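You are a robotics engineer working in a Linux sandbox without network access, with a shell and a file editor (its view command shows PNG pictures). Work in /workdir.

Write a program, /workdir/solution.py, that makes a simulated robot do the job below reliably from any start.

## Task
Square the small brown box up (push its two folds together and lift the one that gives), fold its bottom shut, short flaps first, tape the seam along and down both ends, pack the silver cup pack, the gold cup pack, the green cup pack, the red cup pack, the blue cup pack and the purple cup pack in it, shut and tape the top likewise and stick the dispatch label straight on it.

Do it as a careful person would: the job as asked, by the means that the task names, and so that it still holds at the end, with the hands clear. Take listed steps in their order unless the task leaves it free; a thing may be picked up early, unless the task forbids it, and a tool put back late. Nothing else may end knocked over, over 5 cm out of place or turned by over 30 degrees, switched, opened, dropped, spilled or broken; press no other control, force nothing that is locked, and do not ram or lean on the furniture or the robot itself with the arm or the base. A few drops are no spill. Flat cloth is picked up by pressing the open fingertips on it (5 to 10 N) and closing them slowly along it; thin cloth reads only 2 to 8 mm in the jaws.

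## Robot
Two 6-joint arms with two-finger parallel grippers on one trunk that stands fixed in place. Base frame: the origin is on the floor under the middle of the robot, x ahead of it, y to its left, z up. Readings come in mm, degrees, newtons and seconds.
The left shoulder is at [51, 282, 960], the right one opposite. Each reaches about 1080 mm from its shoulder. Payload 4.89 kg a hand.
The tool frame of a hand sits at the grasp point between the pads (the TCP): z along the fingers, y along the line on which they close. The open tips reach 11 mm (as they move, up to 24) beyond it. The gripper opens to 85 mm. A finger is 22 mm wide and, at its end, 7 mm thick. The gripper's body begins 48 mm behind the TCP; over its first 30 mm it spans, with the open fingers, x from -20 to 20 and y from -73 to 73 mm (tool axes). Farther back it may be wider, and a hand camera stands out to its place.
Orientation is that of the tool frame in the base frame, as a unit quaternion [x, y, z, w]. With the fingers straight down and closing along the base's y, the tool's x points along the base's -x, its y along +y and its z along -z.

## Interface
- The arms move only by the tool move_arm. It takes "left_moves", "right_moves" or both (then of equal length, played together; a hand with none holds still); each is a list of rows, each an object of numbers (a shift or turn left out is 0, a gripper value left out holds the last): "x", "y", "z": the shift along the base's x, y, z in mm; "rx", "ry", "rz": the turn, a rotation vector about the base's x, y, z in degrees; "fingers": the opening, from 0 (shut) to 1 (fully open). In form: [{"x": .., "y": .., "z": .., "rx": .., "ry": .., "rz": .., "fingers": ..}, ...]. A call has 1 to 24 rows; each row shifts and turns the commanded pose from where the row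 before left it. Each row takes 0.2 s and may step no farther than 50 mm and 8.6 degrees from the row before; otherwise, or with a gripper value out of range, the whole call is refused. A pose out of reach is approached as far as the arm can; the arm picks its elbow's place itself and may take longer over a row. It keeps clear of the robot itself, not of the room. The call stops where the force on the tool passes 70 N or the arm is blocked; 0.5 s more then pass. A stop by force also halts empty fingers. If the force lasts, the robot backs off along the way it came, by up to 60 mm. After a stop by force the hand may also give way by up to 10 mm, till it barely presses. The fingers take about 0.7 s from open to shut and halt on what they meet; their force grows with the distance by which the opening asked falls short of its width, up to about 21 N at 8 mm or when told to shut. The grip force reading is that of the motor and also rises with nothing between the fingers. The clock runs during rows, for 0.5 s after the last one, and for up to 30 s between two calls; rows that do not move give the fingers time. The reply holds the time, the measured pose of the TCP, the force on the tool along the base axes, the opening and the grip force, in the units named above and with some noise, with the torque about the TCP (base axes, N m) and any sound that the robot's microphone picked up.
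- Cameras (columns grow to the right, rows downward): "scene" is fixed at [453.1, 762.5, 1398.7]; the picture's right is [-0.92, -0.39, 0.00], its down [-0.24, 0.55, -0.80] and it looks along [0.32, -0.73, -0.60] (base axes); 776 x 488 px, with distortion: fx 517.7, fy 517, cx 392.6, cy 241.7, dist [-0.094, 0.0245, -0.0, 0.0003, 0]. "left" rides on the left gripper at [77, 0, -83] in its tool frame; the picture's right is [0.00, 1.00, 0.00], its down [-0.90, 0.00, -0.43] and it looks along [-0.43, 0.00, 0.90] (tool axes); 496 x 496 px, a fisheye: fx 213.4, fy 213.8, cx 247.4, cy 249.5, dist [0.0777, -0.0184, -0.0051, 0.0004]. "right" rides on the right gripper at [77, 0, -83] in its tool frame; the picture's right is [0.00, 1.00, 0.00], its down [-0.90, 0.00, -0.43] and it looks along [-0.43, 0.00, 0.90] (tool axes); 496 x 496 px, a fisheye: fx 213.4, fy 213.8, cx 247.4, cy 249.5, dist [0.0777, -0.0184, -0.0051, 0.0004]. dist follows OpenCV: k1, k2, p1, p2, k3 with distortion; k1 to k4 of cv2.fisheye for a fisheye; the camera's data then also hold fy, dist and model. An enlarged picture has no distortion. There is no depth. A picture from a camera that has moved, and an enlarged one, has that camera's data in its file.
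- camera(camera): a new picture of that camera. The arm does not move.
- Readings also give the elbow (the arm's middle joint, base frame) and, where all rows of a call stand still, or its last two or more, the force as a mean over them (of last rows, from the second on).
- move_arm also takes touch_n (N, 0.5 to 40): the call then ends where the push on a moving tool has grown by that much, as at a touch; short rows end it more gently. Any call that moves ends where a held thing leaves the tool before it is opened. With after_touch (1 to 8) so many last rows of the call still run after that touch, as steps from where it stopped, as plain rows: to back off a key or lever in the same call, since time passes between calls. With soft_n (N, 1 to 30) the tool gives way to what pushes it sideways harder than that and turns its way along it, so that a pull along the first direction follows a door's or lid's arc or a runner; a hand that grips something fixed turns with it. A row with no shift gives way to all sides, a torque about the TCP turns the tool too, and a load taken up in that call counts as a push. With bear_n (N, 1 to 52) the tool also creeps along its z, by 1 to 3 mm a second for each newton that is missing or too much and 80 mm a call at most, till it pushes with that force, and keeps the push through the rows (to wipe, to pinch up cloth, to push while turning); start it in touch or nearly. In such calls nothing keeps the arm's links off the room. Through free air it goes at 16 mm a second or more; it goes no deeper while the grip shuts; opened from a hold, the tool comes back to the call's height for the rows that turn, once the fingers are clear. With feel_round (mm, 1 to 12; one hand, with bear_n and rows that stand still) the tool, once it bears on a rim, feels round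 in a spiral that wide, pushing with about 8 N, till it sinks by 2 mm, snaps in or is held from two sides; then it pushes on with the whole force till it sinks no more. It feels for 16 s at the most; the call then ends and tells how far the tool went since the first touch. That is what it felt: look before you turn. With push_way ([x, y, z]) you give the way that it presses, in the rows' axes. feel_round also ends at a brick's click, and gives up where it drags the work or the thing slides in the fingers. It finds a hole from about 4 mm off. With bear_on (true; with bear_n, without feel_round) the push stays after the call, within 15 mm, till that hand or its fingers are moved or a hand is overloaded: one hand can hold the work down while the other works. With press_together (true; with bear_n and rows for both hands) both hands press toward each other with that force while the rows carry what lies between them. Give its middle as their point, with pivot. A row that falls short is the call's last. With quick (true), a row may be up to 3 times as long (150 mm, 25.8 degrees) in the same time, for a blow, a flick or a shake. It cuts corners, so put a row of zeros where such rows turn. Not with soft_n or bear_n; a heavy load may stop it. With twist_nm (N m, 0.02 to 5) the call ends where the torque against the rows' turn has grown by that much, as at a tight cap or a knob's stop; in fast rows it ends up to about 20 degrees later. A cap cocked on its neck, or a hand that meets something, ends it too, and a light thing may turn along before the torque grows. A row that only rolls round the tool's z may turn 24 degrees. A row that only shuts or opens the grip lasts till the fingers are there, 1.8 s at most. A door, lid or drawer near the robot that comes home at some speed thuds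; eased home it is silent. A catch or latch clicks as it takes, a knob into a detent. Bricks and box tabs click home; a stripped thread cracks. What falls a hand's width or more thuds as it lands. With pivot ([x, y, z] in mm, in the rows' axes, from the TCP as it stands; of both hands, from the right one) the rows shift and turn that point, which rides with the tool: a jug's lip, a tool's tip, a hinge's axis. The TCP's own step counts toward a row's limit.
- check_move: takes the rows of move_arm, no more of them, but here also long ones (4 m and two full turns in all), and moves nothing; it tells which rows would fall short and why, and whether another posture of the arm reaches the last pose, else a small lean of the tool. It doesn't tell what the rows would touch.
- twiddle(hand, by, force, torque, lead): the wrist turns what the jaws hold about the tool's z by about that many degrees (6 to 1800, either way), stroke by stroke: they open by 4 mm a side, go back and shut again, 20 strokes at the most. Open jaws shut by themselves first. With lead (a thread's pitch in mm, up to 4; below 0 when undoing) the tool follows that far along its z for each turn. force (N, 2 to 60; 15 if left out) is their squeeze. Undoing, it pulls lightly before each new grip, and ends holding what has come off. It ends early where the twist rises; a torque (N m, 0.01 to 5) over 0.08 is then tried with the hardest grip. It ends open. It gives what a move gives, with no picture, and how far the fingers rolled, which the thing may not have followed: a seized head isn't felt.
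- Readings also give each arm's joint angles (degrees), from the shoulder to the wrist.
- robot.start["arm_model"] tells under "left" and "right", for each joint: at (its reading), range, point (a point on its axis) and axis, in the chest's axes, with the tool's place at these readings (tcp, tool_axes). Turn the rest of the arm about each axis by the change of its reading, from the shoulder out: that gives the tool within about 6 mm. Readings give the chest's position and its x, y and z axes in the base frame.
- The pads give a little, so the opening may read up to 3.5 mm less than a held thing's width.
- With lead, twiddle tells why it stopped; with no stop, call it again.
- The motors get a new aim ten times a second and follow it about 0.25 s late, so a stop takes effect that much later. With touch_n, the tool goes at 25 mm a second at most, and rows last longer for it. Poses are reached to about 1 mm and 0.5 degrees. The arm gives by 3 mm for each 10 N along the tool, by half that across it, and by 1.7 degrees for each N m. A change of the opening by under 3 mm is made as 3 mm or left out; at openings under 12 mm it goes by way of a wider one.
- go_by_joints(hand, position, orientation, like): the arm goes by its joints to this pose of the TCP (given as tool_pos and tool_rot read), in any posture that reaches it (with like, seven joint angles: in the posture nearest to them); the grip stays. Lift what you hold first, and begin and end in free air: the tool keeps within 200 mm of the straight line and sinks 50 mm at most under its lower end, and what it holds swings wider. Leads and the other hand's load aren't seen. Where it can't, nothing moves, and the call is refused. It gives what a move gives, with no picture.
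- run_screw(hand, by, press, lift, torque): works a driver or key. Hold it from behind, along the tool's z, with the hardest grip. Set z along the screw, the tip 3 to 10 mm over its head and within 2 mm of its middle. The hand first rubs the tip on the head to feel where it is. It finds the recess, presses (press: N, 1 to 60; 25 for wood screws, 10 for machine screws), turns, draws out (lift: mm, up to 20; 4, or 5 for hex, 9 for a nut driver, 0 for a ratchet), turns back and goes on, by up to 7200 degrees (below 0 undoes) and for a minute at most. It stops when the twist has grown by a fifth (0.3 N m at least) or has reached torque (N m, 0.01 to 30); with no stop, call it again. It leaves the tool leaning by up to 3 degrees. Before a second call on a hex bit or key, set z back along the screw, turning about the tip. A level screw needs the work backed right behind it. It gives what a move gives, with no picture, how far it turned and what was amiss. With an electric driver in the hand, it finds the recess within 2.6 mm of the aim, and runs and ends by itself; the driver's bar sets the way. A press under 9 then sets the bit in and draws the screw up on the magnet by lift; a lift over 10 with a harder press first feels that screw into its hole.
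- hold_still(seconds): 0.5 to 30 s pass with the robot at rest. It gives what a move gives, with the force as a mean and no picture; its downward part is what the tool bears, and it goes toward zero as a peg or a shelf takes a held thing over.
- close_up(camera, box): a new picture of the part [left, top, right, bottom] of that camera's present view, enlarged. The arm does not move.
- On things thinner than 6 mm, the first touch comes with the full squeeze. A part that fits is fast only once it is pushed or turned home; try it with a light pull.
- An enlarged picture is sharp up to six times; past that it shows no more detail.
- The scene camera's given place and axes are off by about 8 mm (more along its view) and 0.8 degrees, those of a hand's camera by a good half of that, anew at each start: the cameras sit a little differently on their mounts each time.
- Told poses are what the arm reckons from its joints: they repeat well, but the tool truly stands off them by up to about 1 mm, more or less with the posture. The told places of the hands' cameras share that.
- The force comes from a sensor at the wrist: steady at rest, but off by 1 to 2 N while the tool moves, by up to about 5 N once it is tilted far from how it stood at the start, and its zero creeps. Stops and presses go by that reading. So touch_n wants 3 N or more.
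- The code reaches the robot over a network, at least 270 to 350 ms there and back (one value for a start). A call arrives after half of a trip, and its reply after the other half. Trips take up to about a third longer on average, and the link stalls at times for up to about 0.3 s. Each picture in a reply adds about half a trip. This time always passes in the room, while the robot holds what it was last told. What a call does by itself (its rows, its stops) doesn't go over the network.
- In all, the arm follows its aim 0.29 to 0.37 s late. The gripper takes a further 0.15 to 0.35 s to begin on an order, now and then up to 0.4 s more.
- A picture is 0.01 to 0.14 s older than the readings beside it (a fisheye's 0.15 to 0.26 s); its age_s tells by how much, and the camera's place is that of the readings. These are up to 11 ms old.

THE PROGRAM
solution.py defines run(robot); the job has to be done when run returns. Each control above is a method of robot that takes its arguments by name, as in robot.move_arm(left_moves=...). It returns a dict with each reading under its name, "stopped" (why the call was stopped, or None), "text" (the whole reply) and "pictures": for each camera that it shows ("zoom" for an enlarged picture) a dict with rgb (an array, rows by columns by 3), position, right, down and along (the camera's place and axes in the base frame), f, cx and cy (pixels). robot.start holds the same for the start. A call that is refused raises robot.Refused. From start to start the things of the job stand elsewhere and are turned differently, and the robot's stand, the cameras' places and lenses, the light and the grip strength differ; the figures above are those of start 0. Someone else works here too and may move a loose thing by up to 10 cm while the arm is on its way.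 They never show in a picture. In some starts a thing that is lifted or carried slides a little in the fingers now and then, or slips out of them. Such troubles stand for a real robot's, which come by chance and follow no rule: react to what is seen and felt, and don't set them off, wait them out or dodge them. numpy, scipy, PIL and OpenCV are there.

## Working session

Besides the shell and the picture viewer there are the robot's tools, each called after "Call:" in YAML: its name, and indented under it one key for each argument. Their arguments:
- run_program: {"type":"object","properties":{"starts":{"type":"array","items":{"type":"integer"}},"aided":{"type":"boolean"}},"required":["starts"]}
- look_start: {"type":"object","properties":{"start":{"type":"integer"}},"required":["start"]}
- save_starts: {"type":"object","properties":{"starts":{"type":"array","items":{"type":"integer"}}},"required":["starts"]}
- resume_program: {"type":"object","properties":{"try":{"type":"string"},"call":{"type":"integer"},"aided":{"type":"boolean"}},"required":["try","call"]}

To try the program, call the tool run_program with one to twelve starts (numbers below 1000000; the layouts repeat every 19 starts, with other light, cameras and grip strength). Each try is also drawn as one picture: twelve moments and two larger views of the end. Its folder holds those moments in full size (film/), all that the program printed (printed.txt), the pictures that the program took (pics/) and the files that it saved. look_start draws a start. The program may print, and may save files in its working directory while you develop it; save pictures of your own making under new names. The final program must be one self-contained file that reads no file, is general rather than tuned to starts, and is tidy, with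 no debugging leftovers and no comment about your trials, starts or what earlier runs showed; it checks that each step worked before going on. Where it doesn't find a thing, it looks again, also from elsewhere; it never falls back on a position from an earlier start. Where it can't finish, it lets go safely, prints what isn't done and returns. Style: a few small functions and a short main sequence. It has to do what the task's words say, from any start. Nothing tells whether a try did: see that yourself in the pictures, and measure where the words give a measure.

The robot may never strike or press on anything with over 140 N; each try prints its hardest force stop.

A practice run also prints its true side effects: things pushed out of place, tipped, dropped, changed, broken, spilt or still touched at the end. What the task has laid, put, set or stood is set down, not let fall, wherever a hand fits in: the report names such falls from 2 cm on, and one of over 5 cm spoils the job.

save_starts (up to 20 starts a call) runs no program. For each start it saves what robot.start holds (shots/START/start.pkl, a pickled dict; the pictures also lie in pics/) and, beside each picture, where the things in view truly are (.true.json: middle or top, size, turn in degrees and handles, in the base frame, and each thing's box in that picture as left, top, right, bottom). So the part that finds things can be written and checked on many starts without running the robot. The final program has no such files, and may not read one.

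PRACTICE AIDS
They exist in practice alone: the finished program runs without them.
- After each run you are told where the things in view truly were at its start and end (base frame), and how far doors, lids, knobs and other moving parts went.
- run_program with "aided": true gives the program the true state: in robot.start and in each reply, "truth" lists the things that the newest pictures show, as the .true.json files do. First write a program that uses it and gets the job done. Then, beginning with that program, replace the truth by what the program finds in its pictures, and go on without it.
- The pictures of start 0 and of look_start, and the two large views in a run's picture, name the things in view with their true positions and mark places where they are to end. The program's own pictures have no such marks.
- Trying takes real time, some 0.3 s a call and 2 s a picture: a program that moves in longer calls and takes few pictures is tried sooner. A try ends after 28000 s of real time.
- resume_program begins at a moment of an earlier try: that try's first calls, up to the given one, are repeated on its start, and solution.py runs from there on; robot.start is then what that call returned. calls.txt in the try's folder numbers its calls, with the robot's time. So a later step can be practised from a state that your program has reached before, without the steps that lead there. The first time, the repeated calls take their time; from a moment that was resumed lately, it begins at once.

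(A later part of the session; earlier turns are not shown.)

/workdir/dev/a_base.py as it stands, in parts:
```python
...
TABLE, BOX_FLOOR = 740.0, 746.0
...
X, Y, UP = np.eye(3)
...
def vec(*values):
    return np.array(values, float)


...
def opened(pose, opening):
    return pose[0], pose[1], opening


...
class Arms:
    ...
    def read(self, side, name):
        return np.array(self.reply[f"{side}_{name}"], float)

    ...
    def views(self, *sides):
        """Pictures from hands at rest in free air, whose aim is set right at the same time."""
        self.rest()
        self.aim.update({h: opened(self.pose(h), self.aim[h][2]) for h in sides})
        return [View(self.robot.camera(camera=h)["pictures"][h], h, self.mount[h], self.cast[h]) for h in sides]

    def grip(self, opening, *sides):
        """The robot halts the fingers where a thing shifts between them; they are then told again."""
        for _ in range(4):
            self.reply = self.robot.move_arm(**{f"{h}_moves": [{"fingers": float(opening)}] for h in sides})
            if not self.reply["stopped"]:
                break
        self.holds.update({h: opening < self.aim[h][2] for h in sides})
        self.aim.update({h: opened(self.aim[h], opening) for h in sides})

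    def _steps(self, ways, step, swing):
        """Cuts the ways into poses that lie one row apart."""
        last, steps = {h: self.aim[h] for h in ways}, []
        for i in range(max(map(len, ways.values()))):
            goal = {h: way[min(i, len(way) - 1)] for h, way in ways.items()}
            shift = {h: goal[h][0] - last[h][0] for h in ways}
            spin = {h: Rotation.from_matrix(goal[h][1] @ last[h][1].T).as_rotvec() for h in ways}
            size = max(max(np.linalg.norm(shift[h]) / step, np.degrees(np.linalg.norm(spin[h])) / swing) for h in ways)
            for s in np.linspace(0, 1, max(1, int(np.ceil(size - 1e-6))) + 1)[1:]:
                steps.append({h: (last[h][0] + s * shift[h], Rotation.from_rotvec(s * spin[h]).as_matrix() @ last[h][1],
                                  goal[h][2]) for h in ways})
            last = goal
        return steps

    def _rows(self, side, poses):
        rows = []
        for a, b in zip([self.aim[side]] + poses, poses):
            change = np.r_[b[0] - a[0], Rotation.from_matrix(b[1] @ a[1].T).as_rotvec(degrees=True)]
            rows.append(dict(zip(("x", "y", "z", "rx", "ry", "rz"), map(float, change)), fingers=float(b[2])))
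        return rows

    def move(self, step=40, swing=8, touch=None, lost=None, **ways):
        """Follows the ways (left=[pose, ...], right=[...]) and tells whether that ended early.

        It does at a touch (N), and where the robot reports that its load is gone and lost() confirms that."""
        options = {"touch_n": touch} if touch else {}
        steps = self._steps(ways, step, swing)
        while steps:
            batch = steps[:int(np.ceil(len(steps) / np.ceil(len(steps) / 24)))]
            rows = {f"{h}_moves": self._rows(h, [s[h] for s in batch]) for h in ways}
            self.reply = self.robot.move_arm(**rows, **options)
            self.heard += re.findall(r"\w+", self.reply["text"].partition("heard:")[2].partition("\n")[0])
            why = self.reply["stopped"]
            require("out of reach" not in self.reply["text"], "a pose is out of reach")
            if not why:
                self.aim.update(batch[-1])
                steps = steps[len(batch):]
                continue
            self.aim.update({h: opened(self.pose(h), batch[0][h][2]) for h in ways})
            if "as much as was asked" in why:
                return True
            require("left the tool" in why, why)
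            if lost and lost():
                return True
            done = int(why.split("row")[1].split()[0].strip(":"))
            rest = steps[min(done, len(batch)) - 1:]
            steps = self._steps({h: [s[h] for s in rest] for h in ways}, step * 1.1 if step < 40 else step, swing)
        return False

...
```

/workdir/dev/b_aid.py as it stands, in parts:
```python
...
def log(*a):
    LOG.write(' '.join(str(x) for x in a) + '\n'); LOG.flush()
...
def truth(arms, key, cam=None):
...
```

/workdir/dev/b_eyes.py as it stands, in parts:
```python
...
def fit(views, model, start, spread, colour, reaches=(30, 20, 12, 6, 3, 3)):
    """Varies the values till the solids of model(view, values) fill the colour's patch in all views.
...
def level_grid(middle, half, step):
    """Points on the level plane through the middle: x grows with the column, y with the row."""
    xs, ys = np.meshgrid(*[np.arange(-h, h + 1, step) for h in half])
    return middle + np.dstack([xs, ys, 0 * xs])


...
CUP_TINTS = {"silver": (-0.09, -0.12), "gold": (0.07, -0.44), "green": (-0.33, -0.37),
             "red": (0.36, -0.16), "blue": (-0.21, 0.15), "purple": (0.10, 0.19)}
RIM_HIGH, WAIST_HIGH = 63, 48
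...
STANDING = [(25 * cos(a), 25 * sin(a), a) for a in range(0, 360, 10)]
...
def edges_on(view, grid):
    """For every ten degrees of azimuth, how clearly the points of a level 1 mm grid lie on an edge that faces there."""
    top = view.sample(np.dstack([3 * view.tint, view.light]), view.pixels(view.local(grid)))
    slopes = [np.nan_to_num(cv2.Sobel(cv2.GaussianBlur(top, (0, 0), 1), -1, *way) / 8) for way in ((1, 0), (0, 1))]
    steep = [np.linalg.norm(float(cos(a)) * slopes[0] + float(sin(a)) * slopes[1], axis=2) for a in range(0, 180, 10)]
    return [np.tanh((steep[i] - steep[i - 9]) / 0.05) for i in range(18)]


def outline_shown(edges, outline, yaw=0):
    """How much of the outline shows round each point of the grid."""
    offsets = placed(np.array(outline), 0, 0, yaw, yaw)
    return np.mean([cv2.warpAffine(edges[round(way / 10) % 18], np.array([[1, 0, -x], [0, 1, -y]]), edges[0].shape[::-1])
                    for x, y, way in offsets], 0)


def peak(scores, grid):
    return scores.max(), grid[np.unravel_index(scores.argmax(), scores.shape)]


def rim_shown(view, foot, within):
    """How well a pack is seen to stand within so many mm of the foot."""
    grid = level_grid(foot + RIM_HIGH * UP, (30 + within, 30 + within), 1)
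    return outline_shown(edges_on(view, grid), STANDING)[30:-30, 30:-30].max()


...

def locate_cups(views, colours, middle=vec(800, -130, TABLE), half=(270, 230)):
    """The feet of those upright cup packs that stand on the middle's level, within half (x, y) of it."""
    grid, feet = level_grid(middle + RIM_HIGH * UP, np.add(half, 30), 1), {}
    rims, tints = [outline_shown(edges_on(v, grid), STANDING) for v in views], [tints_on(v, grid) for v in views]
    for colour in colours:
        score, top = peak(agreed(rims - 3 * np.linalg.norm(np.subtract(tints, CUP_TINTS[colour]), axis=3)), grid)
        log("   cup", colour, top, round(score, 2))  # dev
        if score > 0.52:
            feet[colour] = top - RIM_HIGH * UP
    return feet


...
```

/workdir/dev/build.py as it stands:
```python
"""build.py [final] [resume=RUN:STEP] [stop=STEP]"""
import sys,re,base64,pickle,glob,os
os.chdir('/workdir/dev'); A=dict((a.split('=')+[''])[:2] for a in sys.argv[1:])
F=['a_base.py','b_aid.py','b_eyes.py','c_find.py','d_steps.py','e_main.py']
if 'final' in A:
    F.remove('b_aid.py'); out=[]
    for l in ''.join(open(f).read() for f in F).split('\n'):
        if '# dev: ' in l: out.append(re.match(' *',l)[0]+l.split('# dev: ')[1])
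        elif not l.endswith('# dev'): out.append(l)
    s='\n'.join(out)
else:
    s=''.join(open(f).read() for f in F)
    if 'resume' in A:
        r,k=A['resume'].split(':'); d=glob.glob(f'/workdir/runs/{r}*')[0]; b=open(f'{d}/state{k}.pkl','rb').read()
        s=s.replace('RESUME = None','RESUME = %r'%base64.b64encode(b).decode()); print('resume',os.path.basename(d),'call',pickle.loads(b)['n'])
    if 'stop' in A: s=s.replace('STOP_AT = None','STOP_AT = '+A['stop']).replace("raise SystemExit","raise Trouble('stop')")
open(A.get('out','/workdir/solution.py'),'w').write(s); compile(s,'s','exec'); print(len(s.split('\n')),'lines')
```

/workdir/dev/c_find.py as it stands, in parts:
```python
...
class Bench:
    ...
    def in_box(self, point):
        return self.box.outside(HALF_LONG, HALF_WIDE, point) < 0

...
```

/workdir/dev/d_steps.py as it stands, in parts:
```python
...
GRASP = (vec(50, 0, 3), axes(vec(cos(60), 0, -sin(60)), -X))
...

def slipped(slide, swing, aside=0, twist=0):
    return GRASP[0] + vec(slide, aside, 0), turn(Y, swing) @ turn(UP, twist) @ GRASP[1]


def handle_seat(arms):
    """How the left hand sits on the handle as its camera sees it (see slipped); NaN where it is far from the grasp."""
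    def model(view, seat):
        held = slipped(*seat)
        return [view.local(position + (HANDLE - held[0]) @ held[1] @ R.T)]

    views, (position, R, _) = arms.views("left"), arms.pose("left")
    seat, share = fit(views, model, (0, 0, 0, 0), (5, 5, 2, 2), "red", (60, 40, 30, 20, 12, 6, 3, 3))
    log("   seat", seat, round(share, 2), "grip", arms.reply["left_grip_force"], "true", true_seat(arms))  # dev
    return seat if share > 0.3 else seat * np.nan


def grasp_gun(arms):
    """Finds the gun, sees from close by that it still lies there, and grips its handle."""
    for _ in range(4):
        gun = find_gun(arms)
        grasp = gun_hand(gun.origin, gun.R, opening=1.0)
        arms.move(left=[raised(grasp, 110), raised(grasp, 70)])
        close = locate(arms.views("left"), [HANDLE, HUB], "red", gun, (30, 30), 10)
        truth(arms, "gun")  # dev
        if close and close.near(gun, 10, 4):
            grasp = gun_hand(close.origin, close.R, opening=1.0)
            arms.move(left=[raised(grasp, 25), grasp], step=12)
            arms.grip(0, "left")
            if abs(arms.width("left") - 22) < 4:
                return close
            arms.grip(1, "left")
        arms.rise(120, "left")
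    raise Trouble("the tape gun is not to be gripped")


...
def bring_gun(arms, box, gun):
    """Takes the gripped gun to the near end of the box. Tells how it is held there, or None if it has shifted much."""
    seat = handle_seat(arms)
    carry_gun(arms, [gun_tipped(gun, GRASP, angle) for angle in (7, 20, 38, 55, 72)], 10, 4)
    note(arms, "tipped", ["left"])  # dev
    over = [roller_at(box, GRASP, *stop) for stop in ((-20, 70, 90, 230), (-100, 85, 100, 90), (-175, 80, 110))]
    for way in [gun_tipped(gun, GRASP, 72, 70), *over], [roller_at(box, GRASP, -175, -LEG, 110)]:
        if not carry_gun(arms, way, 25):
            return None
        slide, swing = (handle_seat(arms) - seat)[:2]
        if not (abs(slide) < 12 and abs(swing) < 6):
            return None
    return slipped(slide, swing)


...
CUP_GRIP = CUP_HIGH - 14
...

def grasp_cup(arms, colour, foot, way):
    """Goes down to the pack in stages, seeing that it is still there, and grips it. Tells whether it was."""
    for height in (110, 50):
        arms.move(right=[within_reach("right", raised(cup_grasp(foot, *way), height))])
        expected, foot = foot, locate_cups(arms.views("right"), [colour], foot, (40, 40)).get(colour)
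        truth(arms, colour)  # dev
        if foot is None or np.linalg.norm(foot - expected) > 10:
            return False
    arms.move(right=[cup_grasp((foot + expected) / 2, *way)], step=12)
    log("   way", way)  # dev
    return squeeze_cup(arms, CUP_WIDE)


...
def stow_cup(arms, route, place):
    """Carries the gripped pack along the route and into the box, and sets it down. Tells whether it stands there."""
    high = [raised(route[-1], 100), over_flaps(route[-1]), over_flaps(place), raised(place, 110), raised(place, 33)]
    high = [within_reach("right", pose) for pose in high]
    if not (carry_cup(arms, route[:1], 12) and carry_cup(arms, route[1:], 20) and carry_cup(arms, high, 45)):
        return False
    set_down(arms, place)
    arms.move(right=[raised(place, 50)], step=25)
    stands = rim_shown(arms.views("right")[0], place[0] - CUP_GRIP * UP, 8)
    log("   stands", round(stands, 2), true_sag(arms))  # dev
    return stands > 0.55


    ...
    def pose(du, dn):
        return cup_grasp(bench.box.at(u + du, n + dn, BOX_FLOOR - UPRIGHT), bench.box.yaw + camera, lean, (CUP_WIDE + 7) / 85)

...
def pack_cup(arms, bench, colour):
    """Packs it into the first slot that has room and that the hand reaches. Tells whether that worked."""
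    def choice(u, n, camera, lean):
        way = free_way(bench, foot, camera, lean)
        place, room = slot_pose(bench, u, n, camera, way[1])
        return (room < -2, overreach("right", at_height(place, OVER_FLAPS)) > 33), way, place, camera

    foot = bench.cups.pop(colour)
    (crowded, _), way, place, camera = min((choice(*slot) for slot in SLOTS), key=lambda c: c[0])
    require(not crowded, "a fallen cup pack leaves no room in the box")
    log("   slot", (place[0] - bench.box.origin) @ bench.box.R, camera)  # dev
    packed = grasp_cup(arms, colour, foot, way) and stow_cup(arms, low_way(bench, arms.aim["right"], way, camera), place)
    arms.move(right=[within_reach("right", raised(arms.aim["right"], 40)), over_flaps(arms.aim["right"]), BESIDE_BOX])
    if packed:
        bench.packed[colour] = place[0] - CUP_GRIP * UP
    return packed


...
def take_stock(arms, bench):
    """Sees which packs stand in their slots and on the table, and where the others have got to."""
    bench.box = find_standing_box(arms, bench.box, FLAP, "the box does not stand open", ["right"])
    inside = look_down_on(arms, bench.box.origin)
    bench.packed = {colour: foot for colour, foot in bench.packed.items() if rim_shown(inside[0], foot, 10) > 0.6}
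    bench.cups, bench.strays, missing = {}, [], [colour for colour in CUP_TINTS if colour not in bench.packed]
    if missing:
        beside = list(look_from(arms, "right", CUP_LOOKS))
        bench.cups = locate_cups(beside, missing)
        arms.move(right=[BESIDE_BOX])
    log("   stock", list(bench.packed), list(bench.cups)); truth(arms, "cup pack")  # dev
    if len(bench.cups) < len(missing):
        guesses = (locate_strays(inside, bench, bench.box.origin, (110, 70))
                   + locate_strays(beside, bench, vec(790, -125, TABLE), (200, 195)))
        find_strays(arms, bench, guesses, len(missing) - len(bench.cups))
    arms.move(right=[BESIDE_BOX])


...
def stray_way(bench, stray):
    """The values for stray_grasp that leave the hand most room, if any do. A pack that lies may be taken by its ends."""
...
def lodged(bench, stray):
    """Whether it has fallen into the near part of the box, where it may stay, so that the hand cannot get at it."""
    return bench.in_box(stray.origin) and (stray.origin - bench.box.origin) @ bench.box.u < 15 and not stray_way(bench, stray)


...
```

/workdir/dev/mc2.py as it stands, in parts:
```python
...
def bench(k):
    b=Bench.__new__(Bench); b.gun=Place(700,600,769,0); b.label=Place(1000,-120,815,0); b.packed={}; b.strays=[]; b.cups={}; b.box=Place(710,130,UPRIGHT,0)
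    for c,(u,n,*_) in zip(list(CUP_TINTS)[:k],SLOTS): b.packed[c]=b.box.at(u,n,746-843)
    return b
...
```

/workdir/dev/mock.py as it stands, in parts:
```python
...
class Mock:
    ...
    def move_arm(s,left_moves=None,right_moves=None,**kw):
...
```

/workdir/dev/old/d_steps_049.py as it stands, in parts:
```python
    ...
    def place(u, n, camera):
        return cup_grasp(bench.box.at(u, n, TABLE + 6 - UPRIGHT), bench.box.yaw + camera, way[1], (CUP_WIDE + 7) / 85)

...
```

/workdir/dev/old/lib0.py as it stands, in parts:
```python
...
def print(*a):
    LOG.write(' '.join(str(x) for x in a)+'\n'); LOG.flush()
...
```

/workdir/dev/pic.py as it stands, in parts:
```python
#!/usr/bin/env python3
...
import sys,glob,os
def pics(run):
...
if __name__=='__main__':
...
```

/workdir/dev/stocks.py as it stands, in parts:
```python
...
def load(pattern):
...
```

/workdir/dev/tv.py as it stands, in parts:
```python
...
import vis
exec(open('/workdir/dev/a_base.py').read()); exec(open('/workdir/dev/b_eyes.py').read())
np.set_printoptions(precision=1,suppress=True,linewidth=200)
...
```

```bash
cd /workdir/dev; cat /tmp/seat4.py; echo ------; cat /tmp/tints.py; echo -----; cat b_aid.py; echo ----; cat dry.py
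```

```text
import sys; sys.path.insert(0,'/tmp')
from seat3 import *
import itertools
G=[]; 
for c in C:
    if c[4]: G.append([c])
    elif G and G[-1][0][0]==c[0] and len(G[-1])<3: G[-1].append(c)
def part(lo): return rounded_block(vec(lo,-10.7,-18),vec(72.5,10.7,15),5)
def run(v,solid,start,spread,reaches):
    position,R=tool_of(v)
    def model(view, seat):
        held = slipped(*seat[:4]); lift=seat[4] if len(seat)>4 else 0
        return [view.local(position + (solid + lift*UP - held[0]) @ held[1] @ R.T)]
    return fit([v],model,start,spread,'red',reaches)
RE=(60,40,30,20,12,6,3,3)
VAR={'l1':(HANDLE,(5,5,2,2,1),1,RE),'l05':(HANDLE,(5,5,2,2,.5),1,RE),'l05t':(HANDLE,(3,5,2,2,.5),1,RE),'l1t':(HANDLE,(2,5,2,2,1),1,RE),'base':(HANDLE,(5,5,2,2),0,RE),'chain':(HANDLE,(5,5,2,2),1,RE),'lift':(HANDLE,(5,5,2,2,2),0,RE),'liftchain':(HANDLE,(5,5,2,2,2),2,RE),'long':(part(-68),(5,5,2,2),0,RE),'longchain':(part(-68),(5,5,2,2),1,RE)}
def group(a):
    name,g=a; solid,spread,chain,re_=VAR[name]; out=[]; z=[0]*len(spread)
    s0,sh=run(PV(*g[0][:2]),solid,z,spread,re_)
    for c in g[1:]:
        sp=spread if chain<2 else (*spread[:4],0.2)
        s,share=run(PV(*c[:2]),solid,s0 if chain else z,sp,re_)
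        out.append((c[0],c[1],s[0]-s0[0]+c[2]-g[0][2], s[1]-s0[1]-c[3]+g[0][3],min(share,sh)))
    return out
if __name__=='__main__':
  with Pool(2) as P:
    for name in sys.argv[1:]:
        R=sum(P.map(group,[(name,g) for g in G]),[]); E=np.array([r[2:] for r in R])
        print(name,len(E),'rms',np.sqrt((E[:,:2]**2).mean(0)).round(2).tolist(),'share',np.percentile(E[:,2],[0,5,50]).round(2).tolist(),[(r[0][9:],r[1],round(r[2],1).item()) for r in R if abs(r[2])>4],flush=True)
------
from tv import *
import glob,re,os,pickle
from multiprocessing import Pool
def cases(run):
    L=open(f'/workdir/runs/{run}/log.txt',errors='ignore').read().split('\n'); out=[]; seen={}
    for a,b in zip(L,L[1:]):
        m=re.match(r'   cup (\w+) \[(.*?)\] (\S+)',a); t=re.match(r'\s+T#(\d+) (\w+) cup pack \[(.*?)\] \S+ (\d+)',b)
        if m and t and m[1]==t[2] and int(t[4])<5:
            seen[m[1]]=seen.get(m[1],0)+1
            if seen[m[1]]<=2: out.append((run,int(t[1]),m[1],np.array(eval(t[3])),float(m[3]),seen[m[1]]))
    return out
def one(c):
    v=PV(c[0],c[1]); g=level_grid(c[3]+(0,0,29),(36,36),1)
    rim=outline_shown(edges_on(v,g),STANDING); s,p=peak(rim[28:-28,28:-28],g[28:-28,28:-28]); g=level_grid(p,(24,24),1)
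    return np.r_[s,tints_on(v,g)[24,24],np.nanmean(v.sample(v.light,v.pixels(v.local(g[8:-8,8:-8]))))]
if __name__=='__main__':
    C=[c for r in sorted(os.listdir('/workdir/runs')) if r[:3] in('051','060','066') and os.path.exists(f'/workdir/runs/{r}/state0.pkl') for c in cases(r)]
    R=np.array(Pool(2).map(one,C)); pickle.dump((C,R),open('/tmp/tints.pkl','wb')); np.set_printoptions(precision=2)
    for k in CUP_TINTS:
        m=np.array([c[2]==k for c in C]); d=np.linalg.norm(R[m,1:3]-CUP_TINTS[k],axis=1)
        print(k,m.sum(),'rim',np.percentile(R[m,0],[0,5,50]),'tint',R[m,1:3].mean(0),R[m,1:3].std(0),'dist',np.percentile(d,[50,95,100]),'score',np.sort([c[4] for c in C if c[2]==k])[:4],'corr light',np.corrcoef(d,R[m,3])[0,1].round(2))
    for c,r in zip(C,R):
        if c[4]<0.62: print(c[0],c[1],c[2],c[5],c[4],r)
    show([np.asarray(PV('066_start1082',n).picture['rgb']) for n in (258,261,242)],3,400)
-----


import json, pickle, base64
from PIL import Image
LOG = open('log.txt', 'w')
np.set_printoptions(precision=1, suppress=True, linewidth=200)
RESUME = None
STOP_AT = None
def log(*a):
    LOG.write(' '.join(str(x) for x in a) + '\n'); LOG.flush()
def note(arms, tag, hs=HANDS):
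    L = arms.reply
    log(tag, '#%d t=%.0f' % (arms.robot.n, L['time_s']), *[('| %s e%s F%s w%.1f' % (h[0], arms.pose(h)[0] - arms.aim[h][0], L[h + '_contact_force'], L[h + '_gripper_width'])).replace(', ', ',') for h in hs])
def truth(arms, key, cam=None):
    if cam: arms.robot.camera(camera=cam)
    T = arms.robot.T
    if not T: return
    if key == 'box':
        t = T.get('small brown box inside', {}); u = T.get('small brown box', {})
        log('     T#%d' % arms.robot.n, ' '.join('%s=%.0f' % (''.join(w[0] for w in n.split()[3:]), t['now']) for n, t in sorted(T.items()) if 'now' in t), '| in', t.get('top'), t.get('yaw'), '| front', u.get('centre'), u.get('yaw'), u.get('tilt'))
    else:
        for n, t in T.items():
            if key in n and (key != 'red' or 'cup' in n): log('     T#%d' % arms.robot.n, n, *[t[k] for k in ('centre', 'yaw', 'tilt', 'handles') if k in t])
def snap(arms, name, *cams, keys=()):
    for c in cams or ('scene',): arms.robot.camera(camera=c)
    log('   snap', name, '#%d' % arms.robot.n)
    for k in keys or (name,): truth(arms, k)
def true_seat(arms):
    t = arms.robot.T.get('red tape gun')
    if not t or 'handles' not in t: return None
    p, R, _ = arms.pose('left'); G = R @ GRASP[1].T; o = p - G @ GRASP[0]
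    h, c = (np.array(t['handles'][0]) - o) @ G, (np.array(t['centre']) - o) @ G
    return 'h%s c%s swing %.1f' % (h, c - (93.5, 17.5, 0), np.degrees(np.arctan2(c[2] - h[2], c[0] - h[0])))
def true_sag(arms):
    p = arms.pose('right')[0]; c = [(np.array(t['centre']) + (0, 0, 20) - p, t['tilt']) for n, t in arms.robot.T.items() if 'cup pack' in n]
    return '%s t%s' % min(c, key=lambda a: np.linalg.norm(a[0])) if c else None
class Tap:
    """logs stops and sounds of every call"""
    def __init__(s, r): s.r = r; s.start = r.start; s.Refused = r.Refused; s.n = 0; s.T = {}; s.last = ''
    def __getattr__(s, n):
        def f(**k):
            r = getattr(s.r, n)(**k); s.n += 1
            if n in ('camera', 'close_up'):
                if s.last != 'camera': s.T = {}
                s.T.update({t['name']: t for t in r.get('truth', []) or []})
            s.last = n
            extra = [l[:150] for l in r.get('text', '').split('\n') if l and not l.startswith(('time_s', 'left', 'right', 'chest', 'stop'))] if n not in ('camera', 'close_up') else []
            if r.get('stopped'): extra.append(r['stopped'][:90])
            if extra: log('   ! #%d' % s.n, n, r.get('time_s'), *extra)
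            return r
        return f
def begin(arms, bench, todo):
    P = lambda p: p and (*p.origin.tolist(), float(p.yaw))
    state = dict(mount=arms.mount, cast=arms.cast, aim=arms.aim, step=len(STEPS) - len(todo), n=arms.robot.n, cups=bench.cups, wall_angle=bench.wall_angle,
                 **{k: P(getattr(bench, k)) for k in ('gun', 'label', 'box')})
    pickle.dump(state, open('state%d.pkl' % state['step'], 'wb'))
    log('== STEP', state['step'], todo[0][0], '#%d' % arms.robot.n, 't=%.0f' % arms.reply['time_s'])
    if state['step'] == STOP_AT: raise SystemExit
def resumed(arms, todo):
    if not RESUME: return None
    s = pickle.loads(base64.b64decode(RESUME)); bench = Bench.__new__(Bench)
    arms.mount, arms.cast, arms.aim, arms.robot.n = s['mount'], s['cast'], s['aim'], s['n']
    bench.cups, bench.wall_angle, bench.packed, bench.strays = s['cups'], s['wall_angle'], {}, []
    for k in ('gun', 'label', 'box'): setattr(bench, k, s[k] and Place(*s[k]))
    del todo[:s['step']]
    return bench
----
"""dry.py [layouts] : kinematic dry run with stubbed vision; -v lists each call"""
import sys,os,io,json,glob,re,contextlib,numpy as np
from multiprocessing import Pool
import mock,lay
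GUNS={1:(694,541,-10)}
for f in glob.glob('/workdir/runs/036_*/truth.json'):
    g=json.load(open(f))['red tape gun']; GUNS[int(f.split('start')[1].split('/')[0])%19]=(*g['handles'][0][:2],g['yaw'])
if os.path.exists('/workdir/dev/guns.json'): GUNS.update({int(k):v for k,v in json.load(open('/workdir/dev/guns.json')).items()})
def one(L):
    os.makedirs(f'/tmp/mock{L}',exist_ok=True); os.chdir(f'/tmp/mock{L}')
    g={}; exec(open('/workdir/solution.py').read(),g); m=mock.Mock(); m.obst.pop('cups'); T=lay.truth(L); P=g['Place']; vec=g['vec']
    b=T['small brown box inside']; y=np.radians(b['yaw']); c=np.array(b['top'][:2])+44.5*np.array([-np.sin(y),np.cos(y)]); yaw=b['yaw']+180
    S={'flat':P(*(vec(*c,740)-90*g['heading'](yaw)),yaw)}
    gun=GUNS.get(L,(c[0]-30,c[1]+290,-12)); l=T['dispatch label']
    def locate(views,solids,colour,guess,*a):
        if colour=='brown': return S['flat']
        if colour=='red': return P(*gun[:2],769,gun[2])
        return P(*l['centre'],l['yaw']+90) if guess.origin[2]==815 else guess
    sr=g['slide_route']; ofb=g['on_flat_box']
    def on_flat(f,h):
        if h==60: S['flat']=f
        return ofb(f,h)
    g.update(learn_cast=lambda *a:0,locate=locate,on_flat_box=on_flat,locate_box=lambda v,s,guess,size:(guess,size),search=lambda *a:(0,0,0),fit=lambda v,m,start,*a:(np.array(start,float),1),
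      locate_cups=lambda v,cols,*a:{k:vec(*T[k+' cup pack']['centre'][:2],740) for k in cols},
      feel=lambda arms,free,guess,f,gv:(arms.move(left=[free,guess],step=6,swing=4),0)[1],require=lambda *a:None,truth=lambda *a:None,snap=lambda *a,**k:None,handle_seat=lambda a:np.zeros(4),holds_cup=lambda a:1,rim_shown=lambda *a:1,true_sag=lambda a:0)
    if os.environ.get('SEAT'):
        import itertools; cyc=itertools.cycle([0,1,0, 0,0,1,0, 0,0,0,0,0]); g['handle_seat']=lambda a:np.full(4,np.nan if next(cyc) else 0)
    class FV:
        tint=0
        def sample(s,*a): return -np.ones((2,2,2))
        pixels=local=channel=lambda s,*a:0
    g['Arms'].views=lambda s,*h:[FV() for _ in h]
    g['Arms'].heard=property(lambda s:['rip','snap'],lambda s,v:None)
    w=g['Arms'].width; g['Arms'].width=lambda s,h:w(s,h) or 22
    bg=g['begin']
    def begin(a,b,t):
        print('STEP',t[0][0]); bg(a,b,t); m.obst.pop('box',0)
        if 'label' in t[0][0] or 'tape the top' in t[0][0]: m.obst['box']=([-134,-94,-103],[134,94,3],b.box)
        if 'tape the bottom' in t[0][0]: m.obst['box']=([-134,-94,-192],[134,94,3],b.box)
        m.obst['leaflet']=([925,0,740],[1100,420,760])
        m.obst['gun']=([65,-45,-29],[250,80,29],b.gun); m.obst['handle']=([-60,-12,-29],[72,12,18],b.gun)
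        if 'tape' in t[0][0]: m.obst.pop('gun'); m.obst.pop('handle')
        m.obst['feeder']=([-33,-60,-75],[87,60,0],b.label)
    g['begin']=begin
    out=io.StringIO()
    with contextlib.redirect_stdout(out): g['run'](m)
    lines=out.getvalue().split('\n'); open('calls.txt','w').write(out.getvalue()); bad=[]; step='survey'
    for ln in lines:
        if ln.startswith('STEP'): step=ln[5:]
        elif ln and ln[0].isdigit():
            cl=float(ln.split('clear ')[1].split()[0]); e=max(int(x) for x in re.findall(r'\.\.(\d+)',ln)); st=max(int(x) for x in re.findall(r'step(\d+)',ln)); s5=min(float(x) for x in re.findall(r's5=([\d.]+)',ln))
            if 'SHORT' in ln or cl<8 or e>147 or st>26 or s5<0.2: bad.append(f'   [{step}] {ln}')
        elif ln: bad.append(ln)
    route=[x.replace('   low way','').replace('   slot','|').replace('   way','').replace(' ','').rstrip()+' ' for x in open('log.txt') if re.match('   (low way|way)',x)]
    return f'layout {L} t={m.t:.0f} gun{tuple(int(x) for x in gun)} '+''.join(route).rstrip()+''.join('\n'+x for x in bad[:12])
if __name__=='__main__':
    for r in Pool(os.cpu_count()).imap(one,[int(a) for a in sys.argv[1:]] or range(19)): print(r,flush=True)
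```

```bash
cd /workdir/dev; cat > /tmp/t2.py <<'E'
import pickle,numpy as np
from tv import *
C,R=pickle.load(open('/tmp/tints.pkl','rb')); np.set_printoptions(precision=2)
K=list(CUP_TINTS); T=np.array([CUP_TINTS[k] for k in K])
for st in (1,2):
  m=np.array([c[5]==st for c in C]); print('stage',st,m.sum(),'rim pct',np.percentile(R[m,0],[0,1,5,50]))
  D=np.linalg.norm(R[:,None,1:3]-T,axis=2); own=D[np.arange(len(C)),[K.index(c[2]) for c in C]]
  print(' own dist',np.percentile(own[m],[50,90,99,100]),' nearest wrong',(D.min(1)<own)[m].sum(), 'own - min',np.sort((own-D.min(1))[m])[-5:])
print(np.linalg.norm(T[:,None]-T,axis=2))
for c,r in zip(C,R):
    if r[0]<0.7: print(c[0],c[1],c[2],c[5],c[4],r)
E
./py /tmp/t2.py
```

```text
stage 1 201 rim pct [0.85 0.87 0.92 1.  ]
 own dist [0.02 0.05 0.07 0.11]  nearest wrong 0 own - min [0. 0. 0. 0. 0.]
stage 2 201 rim pct [0.58 0.68 0.87 0.98]
 own dist [0.03 0.08 0.15 0.22]  nearest wrong 1 own - min [0.   0.   0.   0.   0.09]
[[0.   0.36 0.35 0.45 0.3  0.36]
 [0.36 0.   0.41 0.4  0.65 0.63]
 [0.35 0.41 0.   0.72 0.53 0.71]
 [0.45 0.4  0.72 0.   0.65 0.44]
 [0.3  0.65 0.53 0.65 0.   0.31]
 [0.36 0.63 0.71 0.44 0.31 0.  ]]
060_start105 264 green 2 0.14 [ 0.68 -0.3  -0.33  4.08]
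060_start88 273 green 2 -0.19 [ 0.58 -0.2  -0.31  3.8 ]
066_start106 240 gold 2 0.06 [ 0.65  0.01 -0.3   4.24]
```

```bash
cd /workdir/dev; for f in a_base b_eyes c_find d_steps e_main; do cp $f.py old/${f}_066.py; done
cat > /tmp/ed1.py <<'E'
def sub(f,a,b,n=1):
    s=open(f).read(); assert s.count(a)==n,(f,a,s.count(a)); open(f,'w').write(s.replace(a,b))
E
cat > /tmp/ed.py <<'E'
exec(open('/tmp/ed1.py').read())
sub('a_base.py','''        for _ in range(4):
            self.reply = self.robot.move_arm(**{f"{h}_moves": [{"fingers": float(opening)}] for h in sides})
            if not self.reply["stopped"]:
                break
        self.holds.update({h: opening < self.aim[h][2] for h in sides})
        self.aim.update({h: opened(self.aim[h], opening) for h in sides})
''','''        self.holds.update({h: opening < self.aim[h][2] for h in sides})
        self.aim.update({h: opened(self.aim[h], opening) for h in sides})
        for _ in range(4):
            self.reply = self.robot.move_arm(**{f"{h}_moves": [{"fingers": float(opening)}] for h in sides})
            if not self.reply["stopped"]:
                break
            self._after_stop({})

    def _after_stop(self, moving):
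        """A stop takes the aims of both hands back to where they are, so a resting hand that pressed is sent on again."""
        pressed = {h: [aim] for h, aim in self.aim.items() if h not in moving and np.linalg.norm(aim[0] - self.pose(h)[0]) > 3}
        self.aim = {h: opened(self.pose(h), moving.get(h, aim)[2]) for h, aim in self.aim.items()}
        if pressed:
            self.reply = self.robot.move_arm(**{f"{h}_moves": self._rows(h, way) for h, way in pressed.items()})
            self.aim.update({h: way[0] for h, way in pressed.items()})
''')
sub('a_base.py','''            self.aim.update({h: opened(self.pose(h), batch[0][h][2]) for h in ways})
''','''            self._after_stop(batch[0])
''')
sub('b_eyes.py','''    """How well a pack is seen to stand within so many mm of the foot."""
    grid = level_grid(foot + RIM_HIGH * UP, (30 + within, 30 + within), 1)
    return outline_shown(edges_on(view, grid), STANDING)[30:-30, 30:-30].max()
''','''    """How well a pack is seen to stand within so many mm of the foot, and where."""
    grid = level_grid(foot + RIM_HIGH * UP, (30 + within, 30 + within), 1)
    return peak(outline_shown(edges_on(view, grid), STANDING)[30:-30, 30:-30], level_grid(foot, (within, within), 1))
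''')
sub('b_eyes.py','''def locate_cups(views, colours, middle=vec(800, -130, TABLE), half=(270, 230)):
    """The feet of those upright cup packs that stand on the middle's level, within half (x, y) of it."""
    grid, feet = level_grid(middle + RIM_HIGH * UP, np.add(half, 30), 1), {}
''','''def locate_cups(views, colours):
    """The feet of those cup packs that stand upright on the table."""
    grid, feet = level_grid(vec(800, -130, TABLE + RIM_HIGH), (300, 260), 1), {}
''')
sub('d_steps.py','''def slipped(slide, swing, aside=0, twist=0):
    return GRASP[0] + vec(slide, aside, 0), turn''','''def slipped(slide, swing, aside=0, twist=0, rise=0):
    return GRASP[0] + vec(slide, aside, rise), turn''')
sub('d_steps.py','''def handle_seat(arms):
    """How the left hand sits on the handle as its camera sees it (see slipped); NaN where it is far from the grasp."""''','''def handle_seat(arms, before=np.zeros(5)):
    """How the left hand sits on the handle as its camera sees it (see slipped); NaN where that is far from before."""''')
sub('d_steps.py','''fit(views, model, (0, 0, 0, 0), (5, 5, 2, 2), "red"''','''fit(views, model, np.nan_to_num(before), (2, 5, 2, 2, 1), "red"''')
sub('d_steps.py','''share > 0.3 else''','''share > 0.33 else''')
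sub('d_steps.py','''(handle_seat(arms) - seat)[:2]''','''(handle_seat(arms, seat) - seat)[:2]''')
sub('d_steps.py','''def grasp_cup(arms, colour, foot, way):''','''def grasp_cup(arms, foot, way):''')
sub('d_steps.py','''        expected, foot = foot, locate_cups(arms.views("right"), [colour], foot, (40, 40)).get(colour)
        truth(arms, colour)  # dev
        if foot is None or np.linalg.norm(foot - expected) > 10:
''','''        expected, (shown, foot) = foot, rim_shown(arms.views("right")[0], foot, 10)
        log("   close", foot, round(shown, 2), true_off(arms, foot))  # dev
        if shown < 0.5:
''')
sub('d_steps.py','''    stands = rim_shown(arms.views("right")[0], place[0] - CUP_GRIP * UP, 8)
''','''    stands, _ = rim_shown(arms.views("right")[0], place[0] - CUP_GRIP * UP, 8)
''')
sub('d_steps.py','''grasp_cup(arms, colour, foot, way) and''','''grasp_cup(arms, foot, way) and''')
sub('d_steps.py','''if rim_shown(inside[0], foot, 10) > 0.6}''','''if rim_shown(inside[0], foot, 10)[0] > 0.6}''')
sub('d_steps.py','''    """Whether it has fallen into the near part of the box, where it may stay, so that the hand cannot get at it."""
    return bench.in_box(stray.origin) and (stray.origin - bench.box.origin) @ bench.box.u < 15 and not stray_way(bench, stray)
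''','''    """Whether a pack is clearly seen in the near part of the box, where it may stay, and the hand cannot get at it."""
    near = bench.in_box(stray.origin) and (stray.origin - bench.box.origin) @ bench.box.u < 15
    return near and stray.score > 0.78 and not stray_way(bench, stray)
''')
sub('b_aid.py','''class Tap:''','''def true_off(arms, foot):
    c = [(foot - np.array(t['centre']))[:2] for n, t in arms.robot.T.items() if 'cup pack' in n]
    return min(c, key=np.linalg.norm) if c else None
class Tap:''')
sub('dry.py',"handle_seat=lambda a:np.zeros(4),holds_cup=lambda a:1,rim_shown=lambda *a:1,","handle_seat=lambda *a:np.zeros(5),holds_cup=lambda a:1,rim_shown=lambda v,f,w:(1,f),true_off=lambda *a:0,")
sub('dry.py',"g['handle_seat']=lambda a:np.full(4,","g['handle_seat']=lambda *a:np.full(5,")
E
python3 /tmp/ed.py; grep -n "left the tool\|as much as" /workdir/runs/066_start106/log.txt | head -5; grep -h "stopped" /workdir/runs/066_start106/calls.txt | head -3
```

```text
16:   ! #48 move_arm 86.6 stopped in row 3 (right hand): the held thing left the tool; the commanded pose is now the
98:   ! #228 move_arm 491.9 stopped in row 13 (right hand): the force on the tool changed by as much as was asked; the
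127:   ! #271 move_arm 569.4 stopped in row 13 (right hand): the force on the tool changed by as much as was asked; the
138:   ! #290 move_arm 606.7 stopped in row 13 (right hand): the force on the tool changed by as much as was asked; the
149:   ! #309 move_arm 647.0 stopped in row 13 (right hand): the force on the tool changed by as much as was asked; the
```

```bash
cd /workdir/dev; cat > /tmp/ed.py <<'E'
exec(open('/tmp/ed1.py').read())
sub('a_base.py','''            self.reply = self.robot.move_arm(**{f"{h}_moves": self._rows(h, way) for h, way in pressed.items()})
            self.aim.update({h: way[0] for h, way in pressed.items()})
''','''            self.move(step=5, **pressed)
''')
E
python3 /tmp/ed.py; python3 build.py; time OMP_NUM_THREADS=1 ./py dry.py 0 5 11 17 2>&1 | cut -c1-200 | tail -20; grep -v "^   feel\|^roll\|T#" /workdir/runs/066_start1097/log.txt | cut -c1-150 | sed -n 18,75p
```

```text
1582 lines
layout 0 t=751 gun(710, 603, -31) (325,10) (60,185,20)7.5 (235,15) (60,155,100)3.2 (125,15) (60,245,20)5.5 (325,10) (30,185,20)7.1 (235,15) (60,155,20)8.5 (95,15) (60,245,20)5.5
layout 5 t=744 gun(721, 541, -12) (295,10) (60,185,20)7.5 (265,15) (0,185,20)6.4 (95,15) (60,245,20)5.5 (325,10) (60,185,20)7.5 (265,15) (60,155,20)8.5 (95,15) (60,245,20)5.5
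layout 11 t=747 gun(698, 513, -12) (325,10) (60,185,20)7.5 (275,15) (60,155,20)8.5 (95,15) (60,245,20)5.5 (325,10) (60,185,20)7.5 (265,15) (60,155,20)8.5 (95,15) (60,245,20)5.5
layout 17 t=746 gun(739, 504, -12) (325,10) (0,185,20)6.4 (265,15) (60,155,20)8.5 (95,15) (60,155,100)3.2 (325,10) (60,185,20)7.5 (265,15) (60,155,20)8.5 (95,15) (60,245,20)5.5
over #62 t=131 | l e[1.2 0.1 0.7] F[0.3,3.5,1.3] w42.9 | r e[-0.7  0.1 -0.7] F[0.4,-3.0,-0.1] w42.4
   box lying_shape [720.  207.9  90.9  59.2] 0.9
== STEP 1 stand it bottom up #68 t=144
   cup silver [667. -92. 803.] 0.92
   cup gold [778. -52. 803.] 0.67
   cup green [850. -52. 803.] 0.74
   cup red [ 634. -220.  803.] 0.96
   cup blue [ 714. -175.  803.] 0.87
   cup purple [ 891. -245.  803.] 0.76
flaps gripped #81 t=171 | l e[-1.2  0.7 -0.2] F[0.5,0.5,2.0] w3.5 | r e[ 0.6  0.4 -1.1] F[-1.6,-1.1,0.5] w3.5
worked #85 t=182 | l e[-1.7 -0.4 -2. ] F[-2.5,-1.9,-1.1] w5.9 | r e[1.2 0.7 0.8] F[1.4,2.5,3.5] w5.9
stood #88 t=192 | l e[-1.6  0.2  3.3] F[0.6,-1.8,4.1] w3.5 | r e[-0.1  0.2  0.3] F[-0.9,-3.1,2.5] w3.5
   box standing_shape [703.2 160.6  70.2 278.6] 0.86
regripped #97 t=207 | l e[-0.4  0.4  0. ] F[0.1,-0.1,-0.4] w3.5 | r e[ 0.1  0.4 -0.4] F[0.3,-0.6,0.0] w3.5
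   box standing_shape [705.6 149.8  36.6 278.6] 0.89
== STEP 2 fold the bottom shut #105 t=220
creased #109 t=240 | l e[ 0.1 -1.2  0.5] F[-2.7,-2.7,2.2] w33.5 | r e[2.  0.  1.3] F[2.6,2.8,2.3] w34.0
long flaps down #115 t=258 | l e[ 1.9 -0.6  7.6] F[0.0,-2.0,18.0] w34.0 | r e[-1.2 -0.3  4.7] F[-3.0,1.1,6.0] w27.3
seam held #120 t=271 | l e[ 0.3  0.2 -0.6] F[0.3,-0.1,3.8] w85.3 | r e[ 0.9 -1.5  5.9] F[-0.7,0.6,8.4] w86.1
   box standing_shape [704.6 148.8  36.9 188.9] 0.91
== STEP 3 tape the bottom #123 t=274
   locate red [746.3 549.9  -5.5] 1.0
   locate red [746.8 549.6  -5.4] 1.0
   seat [ 0.4 -0.3 -1.1 -0.5] 0.88 grip 26.6 true h[ 0.9  0.3 -0.8] c[ 1.2  0.1 -0.8] swing -0.0
tipped #134 t=295 | l e[ 0.1 -0.3  0.7] F[0.4,-1.4,7.0] w21.9
   seat [-3.1 -0.3  0.6 -0.6] 0.91 grip 27.4 true h[ 1.1 -0.4 -0.7] c[ 1.   0.3 -1. ] swing -0.2
   seat [-2.3 -1.3  0.3 -0.7] 0.22 grip 26.7 true h[ 1.1 -0.9 -1.2] c[ 1.2 -0.7 -0.8] swing 0.3
   seat [ 0.4 -0.1 -1.1 -0.8] 0.87 grip 27.0 true h[ 0.8 -0.1 -1. ] c[ 1.1  0.1 -1. ] swing -0.0
   locate red [747.  549.6  -4.8] 1.0
   locate red [747.1 549.1  -4.7] 1.0
   seat [ 0.4 -0.6 -1.6 -0.4] 0.86 grip 26.7 true h[ 0.7  0.5 -0.1] c[ 0.   0.1 -0.7] swing -0.3
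tipped #162 t=360 | l e[0.1 0.4 0.6] F[0.3,-1.2,7.5] w21.9
   seat [-3.1  0.2  0.3 -0.5] 0.88 grip 26.5 true h[-0.2 -0.2 -1.4] c[-0.  -0.3  0.1] swing 0.9
   seat [-4.6  0.4  0.5 -0.6] 0.9 grip 26.8 true h[ 0.2 -0.4 -2.3] c[ 0.3 -0.2  0.6] swing 1.8
   ! #176 move_arm 385.1 heard: rip
   ! #178 move_arm 387.8 heard: rip
   ! #179 move_arm 391.9 heard: rip
   ! #188 move_arm 404.3 heard: rip
   ! #191 move_arm 408.9 heard: rip
   ! #194 move_arm 419.7 heard: rip, rip, rip
   ! #195 move_arm 424.3 heard: rip, rip
   ! #201 move_arm 435.1 heard: rip
   ! #204 move_arm 439.1 heard: rip
   seat [-3.8  1.1 -0.   1.6] 0.84 grip 26.2 true h[-1.5  2.2 -2.5] c[-0.4 -1.8  0.8] swing 2.0
   ! #207 move_arm 445.5 heard: snap
   seat [-0.  -0.  -1.  -0.6] 0.89 grip 27.0 true h[ 0.7 -0.1 -0.8] c[ 0.2  0.2 -0.8] swing -0.0
   box standing_shape [705.9 149.9  37.1 190.1] 0.92
== STEP 4 turn the box over #221 t=478
   cup silver [667. -92. 803.] 0.94
   cup gold [778. -52. 803.] 0.89
   cup green [850. -53. 803.] 0.82
   cup red [ 634. -219.  803.] 0.98
   cup blue [ 714. -175.  803.] 0.88
   cup purple [ 890. -245.  803.] 0.77
clamped #233 t=504 | l e[-2.7  2.6 -1.5] F[-5.5,8.5,1.8] w42.4 | r e[ 2.9 -4.2 -0. ] F[5.7,-7.2,-2.4] w42.4
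clamped #241 t=522 | l e[-1.1  4.9 -0.8] F[-0.4,11.9,4.6] w42.4 | r e[ 1.1 -4.2  0.4] F[0.4,-9.9,-1.0] w42.4
   box standing_shape [708.7 129.1   0.1 189.7] 0.89
== STEP 5 pack the cup packs #250 t=538
real	0m35.993s
user	1m9.371s
sys	0m0.165s
```

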